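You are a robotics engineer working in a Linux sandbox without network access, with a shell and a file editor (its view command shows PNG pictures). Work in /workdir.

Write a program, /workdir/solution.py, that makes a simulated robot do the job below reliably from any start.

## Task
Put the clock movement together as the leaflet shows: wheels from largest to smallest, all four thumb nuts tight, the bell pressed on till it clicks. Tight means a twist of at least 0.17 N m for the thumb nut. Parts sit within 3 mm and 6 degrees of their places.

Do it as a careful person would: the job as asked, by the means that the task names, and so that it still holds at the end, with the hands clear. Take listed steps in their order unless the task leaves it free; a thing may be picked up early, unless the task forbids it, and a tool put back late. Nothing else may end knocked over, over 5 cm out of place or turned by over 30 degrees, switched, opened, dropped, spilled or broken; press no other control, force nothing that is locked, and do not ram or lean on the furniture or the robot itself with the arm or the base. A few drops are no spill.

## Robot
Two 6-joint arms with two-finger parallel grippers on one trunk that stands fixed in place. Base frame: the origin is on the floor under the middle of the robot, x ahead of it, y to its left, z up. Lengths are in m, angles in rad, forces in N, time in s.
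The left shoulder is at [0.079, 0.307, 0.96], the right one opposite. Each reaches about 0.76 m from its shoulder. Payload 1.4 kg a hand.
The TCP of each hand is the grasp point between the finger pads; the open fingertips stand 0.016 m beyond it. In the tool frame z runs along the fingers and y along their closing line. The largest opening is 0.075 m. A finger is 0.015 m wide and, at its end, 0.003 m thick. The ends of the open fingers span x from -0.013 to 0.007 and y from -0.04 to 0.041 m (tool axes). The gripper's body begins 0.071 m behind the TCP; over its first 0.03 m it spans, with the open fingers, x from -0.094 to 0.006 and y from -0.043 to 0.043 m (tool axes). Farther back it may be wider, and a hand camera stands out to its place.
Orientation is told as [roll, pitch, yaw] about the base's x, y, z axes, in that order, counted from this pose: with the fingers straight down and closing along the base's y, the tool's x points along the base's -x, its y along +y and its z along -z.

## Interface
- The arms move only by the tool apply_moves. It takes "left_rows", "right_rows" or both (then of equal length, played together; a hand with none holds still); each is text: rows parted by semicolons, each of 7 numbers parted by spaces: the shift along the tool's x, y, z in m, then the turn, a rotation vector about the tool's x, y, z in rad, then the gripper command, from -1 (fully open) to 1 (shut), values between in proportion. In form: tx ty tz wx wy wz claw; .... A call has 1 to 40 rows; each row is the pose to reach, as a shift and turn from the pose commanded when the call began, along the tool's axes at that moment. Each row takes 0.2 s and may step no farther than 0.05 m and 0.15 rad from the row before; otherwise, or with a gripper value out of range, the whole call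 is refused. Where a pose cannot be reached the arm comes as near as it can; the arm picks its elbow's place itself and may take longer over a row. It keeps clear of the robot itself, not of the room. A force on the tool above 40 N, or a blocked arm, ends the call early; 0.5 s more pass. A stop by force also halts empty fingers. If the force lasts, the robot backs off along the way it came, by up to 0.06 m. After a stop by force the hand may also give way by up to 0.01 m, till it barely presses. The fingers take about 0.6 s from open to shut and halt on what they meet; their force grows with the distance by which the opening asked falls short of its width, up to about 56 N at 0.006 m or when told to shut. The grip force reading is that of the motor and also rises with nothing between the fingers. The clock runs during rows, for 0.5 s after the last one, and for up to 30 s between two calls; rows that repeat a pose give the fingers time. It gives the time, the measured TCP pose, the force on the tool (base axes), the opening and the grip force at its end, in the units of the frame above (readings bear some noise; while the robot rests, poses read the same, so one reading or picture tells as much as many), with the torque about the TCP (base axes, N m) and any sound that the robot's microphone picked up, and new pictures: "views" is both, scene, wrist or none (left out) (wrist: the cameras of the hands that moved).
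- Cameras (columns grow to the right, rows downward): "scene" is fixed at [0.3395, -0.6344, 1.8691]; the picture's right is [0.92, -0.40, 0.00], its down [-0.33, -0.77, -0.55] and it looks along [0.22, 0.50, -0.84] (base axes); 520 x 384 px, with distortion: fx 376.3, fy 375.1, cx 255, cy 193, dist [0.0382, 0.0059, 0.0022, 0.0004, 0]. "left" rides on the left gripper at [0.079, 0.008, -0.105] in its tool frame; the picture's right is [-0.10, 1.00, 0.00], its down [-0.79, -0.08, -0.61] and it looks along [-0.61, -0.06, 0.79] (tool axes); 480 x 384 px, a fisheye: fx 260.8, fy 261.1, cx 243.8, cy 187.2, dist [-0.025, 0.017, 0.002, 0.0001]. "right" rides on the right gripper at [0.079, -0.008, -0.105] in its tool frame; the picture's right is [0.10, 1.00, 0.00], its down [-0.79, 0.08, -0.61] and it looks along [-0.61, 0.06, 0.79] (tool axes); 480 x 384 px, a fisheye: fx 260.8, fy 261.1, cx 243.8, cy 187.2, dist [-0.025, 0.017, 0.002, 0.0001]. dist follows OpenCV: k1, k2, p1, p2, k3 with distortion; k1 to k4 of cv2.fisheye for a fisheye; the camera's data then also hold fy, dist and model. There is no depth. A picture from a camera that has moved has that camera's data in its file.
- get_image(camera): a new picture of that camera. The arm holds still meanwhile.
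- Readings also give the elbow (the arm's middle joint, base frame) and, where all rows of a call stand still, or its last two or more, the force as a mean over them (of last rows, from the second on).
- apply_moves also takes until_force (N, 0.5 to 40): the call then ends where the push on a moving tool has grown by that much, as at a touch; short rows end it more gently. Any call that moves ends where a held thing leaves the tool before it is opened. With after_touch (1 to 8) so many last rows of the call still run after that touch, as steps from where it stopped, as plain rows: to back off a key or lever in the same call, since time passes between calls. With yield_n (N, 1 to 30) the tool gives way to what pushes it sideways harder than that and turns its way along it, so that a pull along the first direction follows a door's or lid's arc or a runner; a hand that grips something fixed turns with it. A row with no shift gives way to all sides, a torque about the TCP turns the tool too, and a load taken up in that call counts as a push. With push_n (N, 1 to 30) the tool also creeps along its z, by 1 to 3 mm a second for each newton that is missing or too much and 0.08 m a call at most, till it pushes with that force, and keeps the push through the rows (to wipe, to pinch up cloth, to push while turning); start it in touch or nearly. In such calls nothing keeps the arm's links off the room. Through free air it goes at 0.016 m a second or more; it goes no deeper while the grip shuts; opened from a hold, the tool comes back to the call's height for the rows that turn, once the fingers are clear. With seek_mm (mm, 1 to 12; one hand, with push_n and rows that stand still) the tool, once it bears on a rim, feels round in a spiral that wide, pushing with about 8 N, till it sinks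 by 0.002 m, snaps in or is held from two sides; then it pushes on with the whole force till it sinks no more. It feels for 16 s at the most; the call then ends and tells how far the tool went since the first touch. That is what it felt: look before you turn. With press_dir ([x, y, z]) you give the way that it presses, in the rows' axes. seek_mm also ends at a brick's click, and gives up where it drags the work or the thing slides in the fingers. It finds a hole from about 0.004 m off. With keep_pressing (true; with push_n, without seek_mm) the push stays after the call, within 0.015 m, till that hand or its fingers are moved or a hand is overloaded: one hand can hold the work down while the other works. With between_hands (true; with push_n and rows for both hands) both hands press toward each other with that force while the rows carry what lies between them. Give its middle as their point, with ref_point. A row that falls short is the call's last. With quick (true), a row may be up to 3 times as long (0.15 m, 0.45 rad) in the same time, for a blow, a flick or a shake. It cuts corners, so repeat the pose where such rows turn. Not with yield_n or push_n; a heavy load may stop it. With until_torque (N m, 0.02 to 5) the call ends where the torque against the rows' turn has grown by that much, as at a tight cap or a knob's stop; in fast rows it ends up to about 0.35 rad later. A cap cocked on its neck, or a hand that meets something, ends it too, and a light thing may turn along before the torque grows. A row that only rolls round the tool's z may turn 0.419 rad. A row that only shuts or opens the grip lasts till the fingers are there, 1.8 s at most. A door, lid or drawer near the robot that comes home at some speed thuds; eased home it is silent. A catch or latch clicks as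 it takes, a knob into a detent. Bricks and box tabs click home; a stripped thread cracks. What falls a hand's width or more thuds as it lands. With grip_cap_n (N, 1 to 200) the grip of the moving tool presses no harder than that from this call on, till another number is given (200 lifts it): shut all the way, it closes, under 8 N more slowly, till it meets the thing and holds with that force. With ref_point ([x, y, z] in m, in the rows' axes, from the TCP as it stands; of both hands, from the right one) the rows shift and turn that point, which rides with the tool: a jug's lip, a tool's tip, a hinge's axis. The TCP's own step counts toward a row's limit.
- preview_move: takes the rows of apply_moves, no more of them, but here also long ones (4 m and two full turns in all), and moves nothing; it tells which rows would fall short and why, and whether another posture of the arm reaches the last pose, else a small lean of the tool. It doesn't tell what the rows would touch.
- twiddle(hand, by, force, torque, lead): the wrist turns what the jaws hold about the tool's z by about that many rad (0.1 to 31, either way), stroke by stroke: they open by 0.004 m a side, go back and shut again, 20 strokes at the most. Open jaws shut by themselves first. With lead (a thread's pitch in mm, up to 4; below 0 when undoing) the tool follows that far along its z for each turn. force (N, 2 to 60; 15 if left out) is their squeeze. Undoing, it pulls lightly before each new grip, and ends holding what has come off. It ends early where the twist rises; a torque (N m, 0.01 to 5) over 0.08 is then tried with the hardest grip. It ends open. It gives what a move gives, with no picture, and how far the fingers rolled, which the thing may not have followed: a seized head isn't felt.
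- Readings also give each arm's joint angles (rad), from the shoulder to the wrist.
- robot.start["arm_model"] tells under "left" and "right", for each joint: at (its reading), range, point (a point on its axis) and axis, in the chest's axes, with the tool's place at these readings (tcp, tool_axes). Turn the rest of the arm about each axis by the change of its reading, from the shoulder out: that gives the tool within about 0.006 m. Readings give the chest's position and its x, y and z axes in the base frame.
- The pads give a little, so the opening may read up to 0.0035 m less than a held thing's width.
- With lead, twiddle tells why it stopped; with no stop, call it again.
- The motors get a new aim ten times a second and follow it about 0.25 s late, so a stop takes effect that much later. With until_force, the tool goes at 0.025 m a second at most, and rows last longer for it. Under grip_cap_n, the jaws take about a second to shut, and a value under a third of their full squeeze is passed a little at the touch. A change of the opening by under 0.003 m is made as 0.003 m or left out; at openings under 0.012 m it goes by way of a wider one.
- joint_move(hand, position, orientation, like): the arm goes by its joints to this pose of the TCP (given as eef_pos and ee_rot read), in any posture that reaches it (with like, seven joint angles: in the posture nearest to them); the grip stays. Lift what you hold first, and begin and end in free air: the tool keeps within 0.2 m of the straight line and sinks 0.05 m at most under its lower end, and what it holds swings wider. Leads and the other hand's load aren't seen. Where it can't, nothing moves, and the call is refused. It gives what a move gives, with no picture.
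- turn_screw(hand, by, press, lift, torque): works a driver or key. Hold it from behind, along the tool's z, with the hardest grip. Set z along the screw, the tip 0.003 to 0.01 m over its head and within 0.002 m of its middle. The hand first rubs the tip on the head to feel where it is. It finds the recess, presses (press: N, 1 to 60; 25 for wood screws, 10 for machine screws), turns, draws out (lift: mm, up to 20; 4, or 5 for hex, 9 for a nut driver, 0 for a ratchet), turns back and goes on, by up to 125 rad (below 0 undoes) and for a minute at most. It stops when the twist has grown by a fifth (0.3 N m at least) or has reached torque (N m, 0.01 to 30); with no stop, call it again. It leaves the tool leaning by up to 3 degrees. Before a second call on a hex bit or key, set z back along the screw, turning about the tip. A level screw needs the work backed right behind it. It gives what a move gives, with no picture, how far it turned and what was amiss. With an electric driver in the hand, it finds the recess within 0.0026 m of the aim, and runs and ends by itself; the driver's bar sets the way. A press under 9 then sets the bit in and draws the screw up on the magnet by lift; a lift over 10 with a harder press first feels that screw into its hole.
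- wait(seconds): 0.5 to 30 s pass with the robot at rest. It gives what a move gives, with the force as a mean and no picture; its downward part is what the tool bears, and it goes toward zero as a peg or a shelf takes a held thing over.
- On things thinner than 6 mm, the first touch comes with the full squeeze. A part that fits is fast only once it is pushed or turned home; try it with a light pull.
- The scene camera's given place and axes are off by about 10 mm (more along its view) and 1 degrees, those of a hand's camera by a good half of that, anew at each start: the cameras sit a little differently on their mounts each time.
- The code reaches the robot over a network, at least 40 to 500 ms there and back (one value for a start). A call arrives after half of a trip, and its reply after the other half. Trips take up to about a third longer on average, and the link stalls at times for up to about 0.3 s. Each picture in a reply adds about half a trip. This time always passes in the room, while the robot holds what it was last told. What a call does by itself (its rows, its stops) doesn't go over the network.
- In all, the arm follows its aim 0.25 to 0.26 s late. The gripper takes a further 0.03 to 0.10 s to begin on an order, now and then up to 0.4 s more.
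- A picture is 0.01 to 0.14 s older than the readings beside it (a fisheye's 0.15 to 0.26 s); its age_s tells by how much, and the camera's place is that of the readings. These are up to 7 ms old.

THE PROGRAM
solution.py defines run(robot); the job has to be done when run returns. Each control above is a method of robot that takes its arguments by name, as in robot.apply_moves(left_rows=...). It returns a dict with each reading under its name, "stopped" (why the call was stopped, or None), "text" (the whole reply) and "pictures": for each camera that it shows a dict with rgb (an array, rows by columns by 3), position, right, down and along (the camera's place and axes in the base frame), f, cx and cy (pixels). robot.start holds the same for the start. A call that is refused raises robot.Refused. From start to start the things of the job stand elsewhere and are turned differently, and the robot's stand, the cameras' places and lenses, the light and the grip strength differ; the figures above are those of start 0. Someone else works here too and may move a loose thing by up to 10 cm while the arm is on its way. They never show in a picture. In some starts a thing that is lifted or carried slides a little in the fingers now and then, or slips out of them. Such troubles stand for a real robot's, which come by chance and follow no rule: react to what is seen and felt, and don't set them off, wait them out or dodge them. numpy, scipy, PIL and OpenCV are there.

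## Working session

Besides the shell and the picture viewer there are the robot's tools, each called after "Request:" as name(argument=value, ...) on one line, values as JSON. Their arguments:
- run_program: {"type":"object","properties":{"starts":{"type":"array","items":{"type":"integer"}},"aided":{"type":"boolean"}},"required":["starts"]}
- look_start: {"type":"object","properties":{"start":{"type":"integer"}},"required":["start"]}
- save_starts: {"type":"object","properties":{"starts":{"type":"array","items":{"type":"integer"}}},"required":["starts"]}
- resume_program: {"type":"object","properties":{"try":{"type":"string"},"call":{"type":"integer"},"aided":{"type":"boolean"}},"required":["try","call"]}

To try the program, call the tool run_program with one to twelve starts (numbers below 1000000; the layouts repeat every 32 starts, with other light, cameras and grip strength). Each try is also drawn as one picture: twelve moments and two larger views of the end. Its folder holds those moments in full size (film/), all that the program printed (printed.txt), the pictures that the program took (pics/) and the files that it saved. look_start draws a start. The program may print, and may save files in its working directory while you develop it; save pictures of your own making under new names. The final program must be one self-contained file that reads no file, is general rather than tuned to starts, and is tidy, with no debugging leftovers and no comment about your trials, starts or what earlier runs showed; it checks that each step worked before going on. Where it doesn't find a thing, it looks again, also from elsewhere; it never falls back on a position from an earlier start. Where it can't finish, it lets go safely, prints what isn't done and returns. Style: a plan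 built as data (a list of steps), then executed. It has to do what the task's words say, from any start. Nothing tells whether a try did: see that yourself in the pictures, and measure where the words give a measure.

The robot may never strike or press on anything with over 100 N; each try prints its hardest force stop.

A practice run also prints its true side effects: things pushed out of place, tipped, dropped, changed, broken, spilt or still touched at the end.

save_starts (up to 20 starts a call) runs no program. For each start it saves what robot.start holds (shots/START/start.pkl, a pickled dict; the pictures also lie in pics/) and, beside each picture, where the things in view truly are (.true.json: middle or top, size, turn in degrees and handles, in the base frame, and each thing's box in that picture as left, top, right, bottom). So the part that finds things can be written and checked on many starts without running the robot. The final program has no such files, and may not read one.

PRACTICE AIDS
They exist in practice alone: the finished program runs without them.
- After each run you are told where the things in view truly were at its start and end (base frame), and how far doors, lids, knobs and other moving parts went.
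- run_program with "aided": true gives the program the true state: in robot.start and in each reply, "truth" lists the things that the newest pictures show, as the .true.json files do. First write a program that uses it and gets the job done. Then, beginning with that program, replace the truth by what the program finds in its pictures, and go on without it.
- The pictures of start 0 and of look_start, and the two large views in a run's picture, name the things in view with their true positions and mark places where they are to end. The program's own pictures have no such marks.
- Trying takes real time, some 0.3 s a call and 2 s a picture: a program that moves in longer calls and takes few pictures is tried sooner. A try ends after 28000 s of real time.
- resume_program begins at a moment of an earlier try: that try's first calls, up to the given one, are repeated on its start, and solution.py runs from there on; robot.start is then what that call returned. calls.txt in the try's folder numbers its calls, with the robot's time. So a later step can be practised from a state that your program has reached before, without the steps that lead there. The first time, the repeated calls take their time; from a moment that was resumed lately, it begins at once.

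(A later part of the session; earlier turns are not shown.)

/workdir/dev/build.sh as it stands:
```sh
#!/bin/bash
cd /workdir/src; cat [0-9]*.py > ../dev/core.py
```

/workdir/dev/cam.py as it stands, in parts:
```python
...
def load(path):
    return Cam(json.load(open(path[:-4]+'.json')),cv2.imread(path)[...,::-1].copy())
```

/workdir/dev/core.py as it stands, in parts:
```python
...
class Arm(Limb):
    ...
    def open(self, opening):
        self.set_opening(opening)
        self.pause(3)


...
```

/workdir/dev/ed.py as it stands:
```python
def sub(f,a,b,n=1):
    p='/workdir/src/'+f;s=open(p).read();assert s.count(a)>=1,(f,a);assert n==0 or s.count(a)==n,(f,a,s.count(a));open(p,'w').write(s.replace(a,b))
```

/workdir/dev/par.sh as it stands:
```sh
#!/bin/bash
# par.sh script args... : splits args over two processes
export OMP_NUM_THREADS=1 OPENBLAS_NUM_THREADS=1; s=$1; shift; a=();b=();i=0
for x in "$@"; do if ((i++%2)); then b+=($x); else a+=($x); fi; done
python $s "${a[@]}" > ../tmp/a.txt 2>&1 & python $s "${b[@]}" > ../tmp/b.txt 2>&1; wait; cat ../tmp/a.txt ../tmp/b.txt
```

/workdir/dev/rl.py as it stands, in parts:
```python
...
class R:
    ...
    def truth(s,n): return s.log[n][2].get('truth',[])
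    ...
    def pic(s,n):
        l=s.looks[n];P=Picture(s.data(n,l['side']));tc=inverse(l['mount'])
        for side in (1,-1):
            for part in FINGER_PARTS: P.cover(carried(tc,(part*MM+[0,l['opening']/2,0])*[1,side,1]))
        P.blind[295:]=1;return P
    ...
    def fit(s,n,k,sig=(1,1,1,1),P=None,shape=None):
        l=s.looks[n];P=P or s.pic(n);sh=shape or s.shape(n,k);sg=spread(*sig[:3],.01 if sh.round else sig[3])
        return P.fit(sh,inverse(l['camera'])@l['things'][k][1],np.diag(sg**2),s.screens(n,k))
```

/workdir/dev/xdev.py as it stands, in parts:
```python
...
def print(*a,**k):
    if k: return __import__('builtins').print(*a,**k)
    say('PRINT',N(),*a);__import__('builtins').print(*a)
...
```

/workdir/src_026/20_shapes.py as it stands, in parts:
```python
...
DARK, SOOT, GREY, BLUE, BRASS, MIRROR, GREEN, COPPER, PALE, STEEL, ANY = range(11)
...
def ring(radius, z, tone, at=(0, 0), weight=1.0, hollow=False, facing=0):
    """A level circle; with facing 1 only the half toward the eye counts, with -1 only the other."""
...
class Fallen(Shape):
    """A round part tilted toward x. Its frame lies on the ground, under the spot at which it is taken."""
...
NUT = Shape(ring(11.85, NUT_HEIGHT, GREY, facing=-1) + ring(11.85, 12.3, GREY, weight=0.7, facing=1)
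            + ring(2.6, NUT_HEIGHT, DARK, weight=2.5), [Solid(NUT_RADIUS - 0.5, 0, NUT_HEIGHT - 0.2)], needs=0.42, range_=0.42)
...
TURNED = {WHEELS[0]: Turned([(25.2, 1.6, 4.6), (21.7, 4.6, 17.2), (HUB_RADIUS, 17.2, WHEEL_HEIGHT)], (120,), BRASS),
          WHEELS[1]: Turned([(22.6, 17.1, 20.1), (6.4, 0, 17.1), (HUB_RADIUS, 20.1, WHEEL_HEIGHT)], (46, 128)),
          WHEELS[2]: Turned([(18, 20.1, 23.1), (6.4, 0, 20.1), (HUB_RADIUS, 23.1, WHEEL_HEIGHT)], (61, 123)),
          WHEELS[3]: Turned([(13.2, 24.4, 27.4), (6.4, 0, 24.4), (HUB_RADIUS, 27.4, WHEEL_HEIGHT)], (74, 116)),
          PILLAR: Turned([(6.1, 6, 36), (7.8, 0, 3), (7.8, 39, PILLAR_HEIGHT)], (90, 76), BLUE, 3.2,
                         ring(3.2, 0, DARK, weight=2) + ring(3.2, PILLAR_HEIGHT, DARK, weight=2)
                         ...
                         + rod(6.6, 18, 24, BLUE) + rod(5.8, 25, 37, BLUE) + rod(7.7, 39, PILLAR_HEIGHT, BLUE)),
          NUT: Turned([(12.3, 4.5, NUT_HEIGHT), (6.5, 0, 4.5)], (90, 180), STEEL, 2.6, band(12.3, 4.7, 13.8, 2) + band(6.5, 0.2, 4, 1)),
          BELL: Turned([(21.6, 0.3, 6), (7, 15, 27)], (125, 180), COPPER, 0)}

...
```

View /workdir/tmp/m.png

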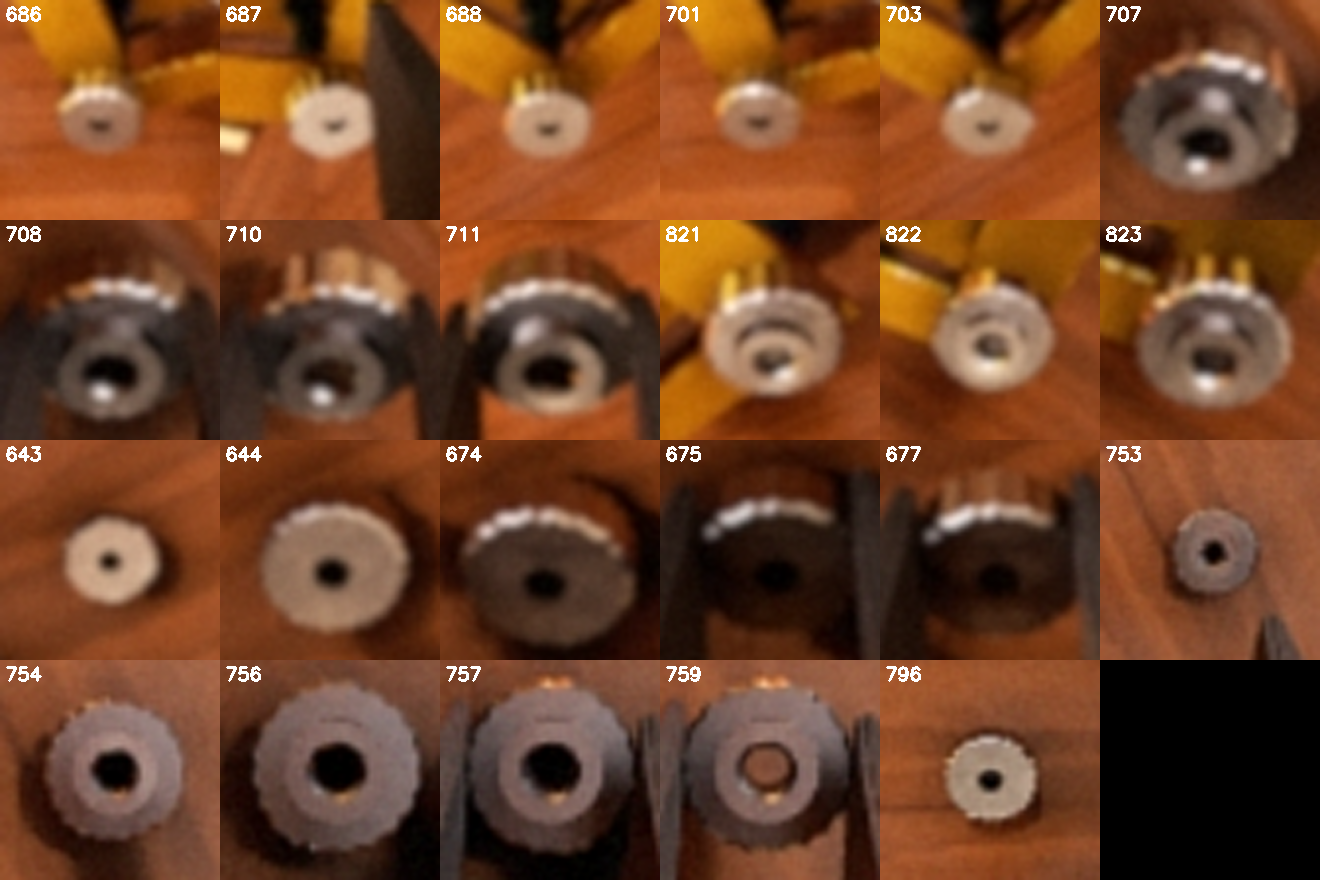

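```bash
cd /workdir; sed -n 95,215p src/20_shapes.py; cat dev/s70.py dev/s71.py
```

```text
        way = unit(b - a)
        sides += line(a + 2 * way, b - 2 * way, np.cross(UP, way) * (-1 if hollow else 1), tone)
    return [Edge(*(np.vstack([getattr(side, name) for side in sides]) for name in ('points', 'along', 'inward')), tone, drop=drop, slack=slack)]


def rod(radius, low, high, tone, at=(0, 0), weight=1.0):
    """The two outlines of an upright cylinder; where they lie depends on the view."""
    left, right = (line((*at, low), (*at, high), np.array([side, 0, 0]), tone, pitch=4.5)[0] for side in (1, -1))
    return [Edge(*(np.vstack([getattr(left, name), getattr(right, name)]) for name in ('points', 'along', 'inward')),
                 tone, weight, radius)]


def ball(radius, z, tone, at=(0, 0), weight=1.0):
    """The outline of a ball: a circle that faces the eye."""
    edge = ring(radius, z, tone)[0]
    return [Edge(np.tile([*at, z], (len(edge.points), 1)), edge.along, edge.inward, tone, weight, -radius)]


def band(radius, low, high, ends):
    """The bright top of a lying steel drum, whose sides and faces mirror the bench. Some of its ends count."""
    count = round(radius * 0.7)
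    angles = np.linspace(-0.85, 0.85, count)
    out = np.c_[-np.cos(angles), np.sin(angles), np.zeros(count)]
    edges = [Edge(out * radius + UP * z, np.cross(UP, out) * 1.7 * radius / count, np.tile(UP * way, (count, 1)), STEEL, slack=0.5)
             for z, way in ((low, 1), (high, -1))[:ends]]
    for side in (1, -1):
        corner = radius * np.array([-0.6, 0.8 * side, 0])
        edges += line(corner + UP * low, corner + UP * high, np.array([-0.8, -0.6 * side, 0]), STEEL, pitch=2.3)
        edges[-1].slack = 1.2
    return edges


class Shape:
    """A fit counts if the share of the edges is in view, within the range, and if it reaches the score it needs."""

    def __init__(self, edges, solids, round_=True, needs=0.47, share=0.25, range_=None):
        self.edges, self.solids, self.round, self.needs, self.share = edges, solids, round_, needs, share
        self.small, self.range = round_, range_ or (0.36 if round_ else 0.45)
        self.points, self.along = (np.vstack([getattr(edge, name) for edge in edges]) * MM for name in ('points', 'along'))
        self.inward = np.vstack([edge.inward for edge in edges]).astype(float)
        self.group = np.concatenate([[k] * len(edge.points) for k, edge in enumerate(edges)])
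        self.tone, self.weight, self.bulge, self.facing, self.drop = (
            np.array([getattr(edge, name) for edge in edges])[self.group] for name in ('tone', 'weight', 'bulge', 'facing', 'drop'))

    def seen_from(self, eye):
        """Points on the edges, the ways along and inward from them, and which of them are hidden by the thing itself."""
        along, inward = self.along.copy(), self.inward.copy()
        view = unit(eye - self.points)
        side = unit(np.cross(UP, view))
        over = np.cross(view, side)
        curved, balls = self.bulge != 0, self.bulge < 0
        inward[curved] = (side * inward[:, :1] + over * inward[:, 1:2])[curved]
        along[balls] = (side * along[:, :1] + over * along[:, 1:2])[balls]
        away = (inward * view).sum(1)
        points = self.points - (inward * abs(self.bulge)[:, None] + UP * (self.drop * (away < 0))[:, None]) * MM
        return points, along, inward, self.hides(eye, points) | (self.facing * away > 0)

    def hides(self, eye, points):
        return np.any([solid.hides(eye, points) for solid in self.solids] + [np.zeros(len(points), bool)], 0)

    def distance(self, points):
        return np.min([solid.distance(points) for solid in self.solids], 0)

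    def score(self, normals, agrees, weight):
        return (agrees @ weight) / (weight.sum() + 2)


@dataclass
class Turned:
    """A round part as it shows from any side: drums (radius, low, high), by the first of which it is taken when it lies,
    the tilts (degrees) at which it can come to rest, and its outline when it lies, if that is not just the drums'."""
    drums: list
    rests: tuple
    tone: int = STEEL
    bore: float = 2.0
    outline: list = None

    def shape(self, tilt):
        edges = [edge for radius, low, high in self.drums
                 for edge in rod(radius, low, high, ANY) + ring(radius - 0.3, low, ANY) + ring(radius - 0.3, high, ANY)]
        ends = min(drum[1] for drum in self.drums), max(drum[2] for drum in self.drums)
        edges += [edge for z in ends if self.bore for edge in ring(self.bore, z, DARK, weight=2)]
        return Shape(self.outline if self.outline and math.sin(tilt) > 0.1 else edges,
                     [Solid(radius - 0.9, low + 0.2, high - 0.2) for radius, low, high in self.drums])


class Fallen(Shape):
    """A round part tilted toward x. Its frame lies on the ground, under the spot at which it is taken."""

    def __init__(self, turned, tilt):
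        self.standing, self.tilt = turned.shape(tilt), tilt
        super().__init__(self.standing.edges, [], False, 0.4, 0.16, 0.4)
        middle, self.width = np.mean(turned.drums[0][1:]), 2 * turned.drums[0][0] * MM
        self.spot = max((middle - z) * math.cos(tilt) + radius * abs(math.sin(tilt))
                        for radius, *ends in turned.drums for z in ends) * MM
        self.lie = pose(UP * self.spot, spin((0, tilt, 0))) @ pose(-UP * middle * MM)
        self.small, self.points = True, carried(self.lie, self.points)
        self.solids = [Solid(np.hypot(*self.points[:, :2].T).max() / MM, 0, self.points[:, 2].max() / MM)]

    def seen_from(self, eye):
        points, along, inward, hidden = self.standing.seen_from(carried(inverse(self.lie), eye))
        return carried(self.lie, points), along @ self.lie[:3, :3].T, inward @ self.lie[:3, :3].T, hidden

    def hides(self, eye, points):
        return self.standing.hides(carried(inverse(self.lie), eye), carried(inverse(self.lie), points))

    def score(self, normals, agrees, weight):
        """Counts the edges of the direction that agrees least, since any straight line fits a disc seen from its rim."""
        found, wanted = ((normals.T * part) @ normals for part in (agrees * weight, weight))
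        return np.linalg.eigvals(np.linalg.solve(wanted + np.eye(2), found)).real.min()


PLATE_TOP, PIN_TOP, STUD_TOP = 31, 65, 87
WHEEL_HEIGHT, HUB_RADIUS, PILLAR_HEIGHT, NUT_HEIGHT, NUT_RADIUS = 40, 7.1, 42, 14, 12.6
FRONT_SHEET, POST_TOP, POST_RADIUS, POST_PIN_TOP, BELL_HEIGHT = 3, 23, 6.5, 33, 28
FRONT_SEAT, FRONT_TOP, THREAD_START, BELL_SEAT = 73, 76, 82, 85
BAIZE, REST_HEIGHT = 8, 10
STUDS = [(60, 39.4), (-60, 39.4), (-60, -39.4), (60, -39.4)]
PINS = [(-35.9, -2), (-4.35, 10.6), (18.25, -9.7), (39.05, 6.5)]
WHEEL_PEGS = [(-28.1, 30.4), (-105.2, 30.4), (44.8, 30.4), (107.9, 30.4)]
PILLAR_PEGS = [(-85.1, -37.6), (-29.1, -37.6), (26.9, -37.6), (82.9, -37.6)]
"""collect the cases of look_for with the truth"""
from rl import *
import glob,os,re
C=[]
for d in sorted(glob.glob('/workdir/runs/02[0-9]_*')):
    run=os.path.basename(d)
    try: r=R(run)
    except Exception as e: continue
    step=None;seen=[]
    for line in open(d+'/log.txt'):
        if line.startswith('STEP'): step=int(line.split()[1])
        if line.startswith('  LOOKFOR'):
            n=int(line.split()[1]);name=' '.join(line.split()[2:])
            if SH[name] not in TURNED: continue
            ns=[i for i in range(n+1,min(n+7,len(r.log))) if r.log[i][0]=='apply_moves' and r.log[i][2].get('pictures')][:3]
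            T={}
            for i in ns:
                for t in r.truth(i):
                    if t['name']==NM.get(name,name) and 'centre' in t and t['tilt']>12 and t['centre'][2]>.7: T[tuple(np.round(t['centre'],2))]=t
            for key,t in T.items():
                if key not in seen:
                    seen.append(key);C.append((run,step,n,ns,name,t['centre'],t['tilt']));print(len(C)-1,run[2:3]+run[9:],step,n,name[:5],(np.array(t['centre'])/MM).astype(int),t['tilt'],end=' | ')
pickle.dump(C,open('../tmp/cases.pkl','wb'))
"""replay the cases of tmp/cases.pkl through locate"""
from s51 import *
C=pickle.load(open('../tmp/cases.pkl','rb'))
def prep(c):
    run,step,n,ns,name,centre,tilt=C[c];r=R(run);st=[s for j,s in r.states if s['n']<=n][-1];job=setup(r,st)
    ms=[m for m in sorted(r.looks) if m<=n]
    if ms and ms[-1]>st['n']:
        l=r.looks[ms[-1]]
        if len(l['things'])==len(job.things):
            for t,(nm,p,known,_) in zip(job.things,l['things']):
                if t.bearer is None and np.linalg.norm(p[:3,3]-t.place)>.004 and p[2,3]<.775: t.put(None,p,t.doubt(2,.5,.3,1));t.found=known
        for m in ms[-30:]: getattr(job,r.looks[m]['side']).offsets.value=r.looks[m]['offsets']
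    held=[r.looks[m] for m in ms if r.looks[m]['held'] is not None]
    same=[t for t in job.things if t.name==name]
    th=job.things[held[-1]['held']] if held and held[-1]['things'][held[-1]['held']][0]==name else min(same,key=lambda t:np.linalg.norm(t.place-centre))
    was=held[-1]['things'][held[-1]['held']][1][:3,3] if held and held[-1]['things'][held[-1]['held']][0]==name else np.array(centre)+[.03,.03,0]
    th.put(None,upright(*was[:2],BENCH),spread(1,1,1,1));th.lose()
    centre=np.array(centre);near=sorted([(np.linalg.norm(t.place[:2]-centre[:2]),*(t.place[:2]-np.array(x['centre'][:2]))) for t in job.things if t.known and t.bearer is None and t not in (job.chest,job.rest) for i in ns for x in r.truth(i) if x['name']==NM.get(t.name,t.name) and 'centre' in x and np.linalg.norm(t.place[:2]-x['centre'][:2])<.03])
    if near: centre[:2]+=np.median(np.array(near)[:6,1:],0)
    return r,job,th,looks_of(r,job,ns[0],ns[-1]),centre,tilt
def case(c):
    r,job,th,L,centre,tilt=prep(c);t0=time.time();ev=Finder.evidence;E=[]
    def e2(s,t,looks,most=3,trial=False):
        v=ev(s,t,looks,most,trial)
        if t is th and not trial: E.append((v,np.linalg.norm((t.place-centre)[:2])/MM,getattr(t.shape,'tilt',0)/DEG))
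        return v
    Finder.evidence=e2;ok=job.locate(th,L);Finder.evidence=ev
    right=lambda d,t:d<14 and (abs(t-tilt)<20 or th.standing is PILLAR and abs(180-t-tilt)<20)
    d,t=np.linalg.norm((th.place-centre)[:2])/MM,getattr(th.shape,'tilt',0)/DEG
    a=max([e[0] for e in E if right(*e[1:])],default=-1);b=max([e[0] for e in E if e[1]<25 and not right(*e[1:])],default=-1);f=max([e[0] for e in E if e[1]>=25],default=-1)
    print('%2d %s%3d %s %3.0f/%3.0f r%.2f n%.2f f%.2f %2.0fs'%(c,th.name[:3],tilt,'ok ' if ok and right(d,t) else 'BAD' if ok else '---',d,t,a,b,f,time.time()-t0),flush=True)
if __name__=='__main__':
    for c in map(int,sys.argv[1:]):
        try: case(c)
        except Exception as e: print(c,'ERR',repr(e)[:80])
```

```bash
cd /workdir/dev; python - <<'E'
from ed import sub
f='20_shapes.py'
sub(f,"    bore: float = 2.0\n","    bores: tuple = (2.0, 2.0)\n")
sub(f,"for z in ends if self.bore for edge in ring(self.bore, z, DARK, weight=2)]","for z, bore in zip(ends, self.bores) for edge in ring(bore, z, DARK, weight=2)]")
sub(f,"(90, 76), BLUE, 3.2,","(90, 76), BLUE, (3.2, 3.2),")
sub(f,"STEEL, 2.6, band","STEEL, (3.9, 2.6), band")
sub(f,"COPPER, 0)}","COPPER, ())}")
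sub(f,"the tilts (degrees) at which it can come to rest, and its outline","the tilts (degrees) at which it can come to rest, its bore at each end, and its outline")
E
./build.sh; cat > s86.py <<'E'
"""up/down discrimination of nuts on the bench in logged looks"""
from rl import *
import sys,glob,os
def cases(run):
    r=R(run)
    for n,l in r.looks.items():
        if l['held'] is not None: continue
        T=[t for t in r.truth(n) if t['name']=='thumb nut' and t['centre'][2]<.785]
        for k,t in enumerate(l['things']):
            if t[0]=='thumb nut' and t[2] and t[1][2,3]<.775 and np.linalg.norm(t[1][:2,3]-l['tool'][:2,3])<.03 and T:
                tt=min(T,key=lambda x:np.linalg.norm(x['centre'][:2]-t[1][:2,3]))
                if np.linalg.norm(tt['centre'][:2]-t[1][:2,3])<.035 and (tt['tilt']<10 or tt['tilt']>170): yield r,n,k,tt['tilt']
if __name__=='__main__':
  S=[NUT,Fallen(TURNED[NUT],0),Fallen(TURNED[NUT],math.pi)];out=[]
  for run in sys.argv[1:]:
    cnt={}
    for r,n,k,tilt in cases(run):
        l=r.looks[n];d=np.linalg.norm(l['things'][k][1][:3,3]-l['camera'][:3,3]);key=(k,tilt>90,int(d/.04))
        cnt[key]=cnt.get(key,0)+1
        if cnt[key]>(1 if tilt<90 else 5): continue
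        P=r.pic(n);out.append((int(run[-3:]),n,tilt,d*1000,*[r.fit(n,k,(2,2,1,1),P,s).score*100 for s in S]))
  pickle.dump(out,open('../tmp/ud_%s.pkl'%sys.argv[1][-3:],'wb'))
E
rm -f ../tmp/ud_*; ./par.sh s86.py $(cd ../runs; ls -d 026_*); cat > s87.py <<'E'
import pickle,glob,numpy as np
np.set_printoptions(precision=0,suppress=True,linewidth=200)
A=np.array(sum([pickle.load(open(f,'rb')) for f in glob.glob('../tmp/ud_*')],[]))
print(A[A[:,2]>90].round())
U=A[A[:,2]<90]
for lo,hi in ((0,160),(160,200),(200,400)):
    V=U[(U[:,3]>lo)&(U[:,3]<hi)];print(lo,len(V),'scores',np.percentile(V[:,4:],[5,50],0).round().tolist(),'up-down',np.percentile(V[:,5]-V[:,6],[0,5,20,50]),np.percentile(V[:,4]-V[:,6],[0,5,20,50]))
E
python s87.py
```

```text
[[186. 749. 180. 203.  74.  77.  60.]
 [186. 753. 180. 302.  87.  81.  68.]
 [186. 754. 180. 183.  83.  72.  61.]
 [186. 755. 180. 167.  80.  73.  58.]
 [186. 756. 180. 153.  77.  74.  54.]]
0 41 scores [[65.0, 48.0, 29.0], [77.0, 57.0, 37.0]] up-down [ 3. 11. 16. 23.] [22. 25. 32. 43.]
160 48 scores [[68.0, 52.0, 32.0], [84.0, 61.0, 40.0]] up-down [11. 12. 17. 21.] [27. 31. 35. 44.]
200 50 scores [[70.0, 63.0, 42.0], [89.0, 73.0, 48.0]] up-down [ 0. 14. 22. 25.] [11. 23. 35. 41.]
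```

```bash
cd /workdir; sed -n 1,75p src/30_vision.py; grep -n "class Thing" -A62 src/40_belief.py
```

```text
# ---------------------------------------------------------------- fitting shapes to pictures

@dataclass
class Fit:
    """Where a shape lies in a camera's frame, and what its edges alone tell about a further step from there."""
    pose: np.ndarray
    information: np.ndarray
    pull: np.ndarray
    score: float
    shown: float
    detail: dict = field(default_factory=dict)
    good: bool = False


class Picture:
    EDGE = 0.03

    def __init__(self, data):
        self.focal, self.centre = np.array([data['f'], data['fy']]), np.array([data['cx'], data['cy']])
        self.bend = np.array(data['dist'])
        self.rgb = np.asarray(data['rgb'], np.float32)
        self.size = np.array(self.rgb.shape[1::-1])
        soft = cv2.GaussianBlur(self.rgb, (0, 0), 0.6) + 0.2 * np.median(self.rgb[10:160].mean(2)) + 3
        self.colours = np.log(soft).astype(np.float32)
        burnt_out = cv2.inRange(self.rgb, (245, 240, 195), (255, 255, 255)) // 255
        self.blind = cv2.erode(burnt_out, np.ones((5, 5), np.uint8))
        self.slopes = {}

    def pixels(self, points):
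        radius = np.hypot(points[..., 0], points[..., 1]) + 1e-12
        angle = np.arctan2(radius, points[..., 2])
        scale = angle * np.polyval([*self.bend[::-1], 1], angle * angle) / radius
        return points[..., :2] * scale[..., None] * self.focal + self.centre

    def cover(self, points):
        """Marks the hull of these points as hidden."""
        hull = cv2.convexHull(self.pixels(points).clip(-2000, 2000).round().astype(np.int32))
        cv2.fillConvexPoly(self.blind, hull, 1)
        cv2.polylines(self.blind, [hull], True, 1, 4)

    def shows(self, pixels):
        inside = ((pixels > 3) & (pixels < self.size - 4)).all(-1)
        at = (pixels * inside[..., None]).round().astype(int)
        return inside & (self.blind[at[..., 1], at[..., 0]] == 0)

    def slope(self, blur):
        """The gradient of the colours, by rows, columns, direction and colour."""
        if blur not in self.slopes:
            soft = cv2.GaussianBlur(self.colours, (0, 0), blur)
            self.slopes[blur] = np.stack([cv2.Sobel(soft, cv2.CV_32F, *order) for order in ((1, 0), (0, 1))], 2) * (blur + 1) / 16
        return self.slopes[blur]

    @staticmethod
    def toned(rise, tones):
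        signed = (rise * TONES[np.minimum(tones, ANY - 1)]).sum(-1)
        return np.where(tones == ANY, np.linalg.norm(rise, axis=-1) * 0.5, signed)

    def trace(self, shape, at, screens):
        """The shape's edges in the picture: where they are, how they run and how a step of the shape moves them."""
        eye = inverse(at)[:3, 3]
        points, along, inward, hidden = shape.seen_from(eye)
        seen = carried(at, points)
        for other, place in screens:
            local = inverse(place)
            hidden |= other.hides(local[:3, 3], carried(local, seen))
        pixels = self.pixels(seen)
        moves = np.stack([(self.pixels(seen + 1e-5 * axis) - pixels) / 1e-5 for axis in at[:3, :3].T], -1)
        along = np.einsum('nij,nj->ni', moves, along)
        normal = unit(along[:, ::-1] * [1, -1])
        normal *= np.sign(np.einsum('ni,nij,nj->n', normal, moves, inward))[:, None]
        moves = np.concatenate([moves, np.cross(points[:, None], moves)], -1)
        weight = shape.weight * (~hidden & self.shows(pixels)) * np.minimum(1, np.linalg.norm(along, axis=1) / 2 + 0.3)
        return pixels, along, normal, moves, weight

    def edges_near(self, pixels, along, normal, tones, reach):
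69:class Thing:
70-    """A part; its place is counted from what bears it: another thing, an arm, or (None) the base frame.
71-    It is fast once it sits so deep on its stud or post that it can't leave it."""
72-
73-    def __init__(self, belief, name, shape, pinch=0.0, width=0.0):
74-        """The fingertips take it at the height pinch, where it has that width."""
75-        self.belief, self.name, self.shape, self.standing = belief, name, shape, shape
76-        self.standing_pinch, self.standing_width = pinch * MM, width * MM
77-        self.local, self.bearer, self.found = belief.add(np.eye(4), np.zeros(6)), None, False
78-        self.screwed, self.fast, self.dropped, self.pins = 0.0, False, False, {}
79-
80-    def put(self, bearer, local, sigma):
81-        self.bearer, self.found = bearer, True
82-        self.belief.reset(self.local, local, sigma)
83-
84-    def lose(self):
85-        self.put(None, upright(*self.place[:2], BENCH), np.zeros(6))
86-        self.shape, self.found, self.dropped = self.standing, False, True
87-        self.screwed, self.fast = 0.0, False
88-
89-    @property
90-    def fallen(self):
91-        return isinstance(self.shape, Fallen)
92-
93-    @property
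94-    def pinch(self):
95-        return max(self.shape.spot, 7.5 * MM) if self.fallen else self.standing_pinch
96-
97-    @property
98-    def width(self):
99-        return self.shape.width if self.fallen else self.standing_width
100-
101-    def doubt(self, flat, height, lean, yaw):
102-        return spread(min(flat, 0.05) if self.fast else flat, height, lean, 0.01 if self.shape.round else yaw)
103-
104-    @property
105-    def known(self):
106-        return self.found and (self.bearer.known if isinstance(self.bearer, Thing) else True)
107-
108-    @property
109-    def pose(self):
110-        return self.bearer.pose @ self.local.value if self.bearer else self.local.value
111-
112-    @property
113-    def place(self):
114-        return self.pose[:3, 3]
115-
116-    @property
117-    def unknowns(self):
118-        return [self.local] + (self.bearer.unknowns if self.bearer else [])
119-
120-
121-class Limb:
122-    """Where a tool and its camera truly are, given the joint readings."""
123-    PLAY = spread(0.9, 0.9, 0.25, 0.25)
124-
125-    def __init__(self, belief, side, reply):
126-        self.belief, self.side = belief, side
127-        self.offsets = belief.add(np.zeros(6), np.array([0.7, 1.2, 1.4, 2.3, 1.8, 2.5]) * DEG)
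128-        self.play = belief.add(np.eye(4), self.PLAY)
129-        self.read(reply)
130-        data = reply['pictures'][side]
131-        left, _, right = np.linalg.svd(np.array([data['right'], data['down'], data['along']]).T)
```

```bash
cd /workdir; ls; wc -l src/*; ls runs | tail -30
```

```text
__pycache__
dev
log.txt
pics
runs
shots
solution.py
src
src_019
src_020
src_020b
src_023
src_023b
src_024
src_026
start0
tmp
   125 src/10_math.py
   334 src/20_shapes.py
   198 src/30_vision.py
   172 src/40_belief.py
    92 src/45_sight.py
   203 src/50_arm.py
   169 src/55_find.py
   155 src/60_bench.py
   111 src/65_stance.py
   295 src/70_handle.py
    70 src/72_right.py
   189 src/75_slide.py
   233 src/78_assemble.py
    59 src/80_plan.py
  2405 total
023_start140
023_start155
023_start156
023_start157
024_start173
024_start174
024_start175
024_start176
024_start177
024_start181
024_start182
024_start184
024_start185
024_start186
024_start187
024_start190
025_start185
025_start187
026_start166
026_start173
026_start174
026_start175
026_start176
026_start177
026_start181
026_start182
026_start184
026_start186
026_start187
026_start190
```

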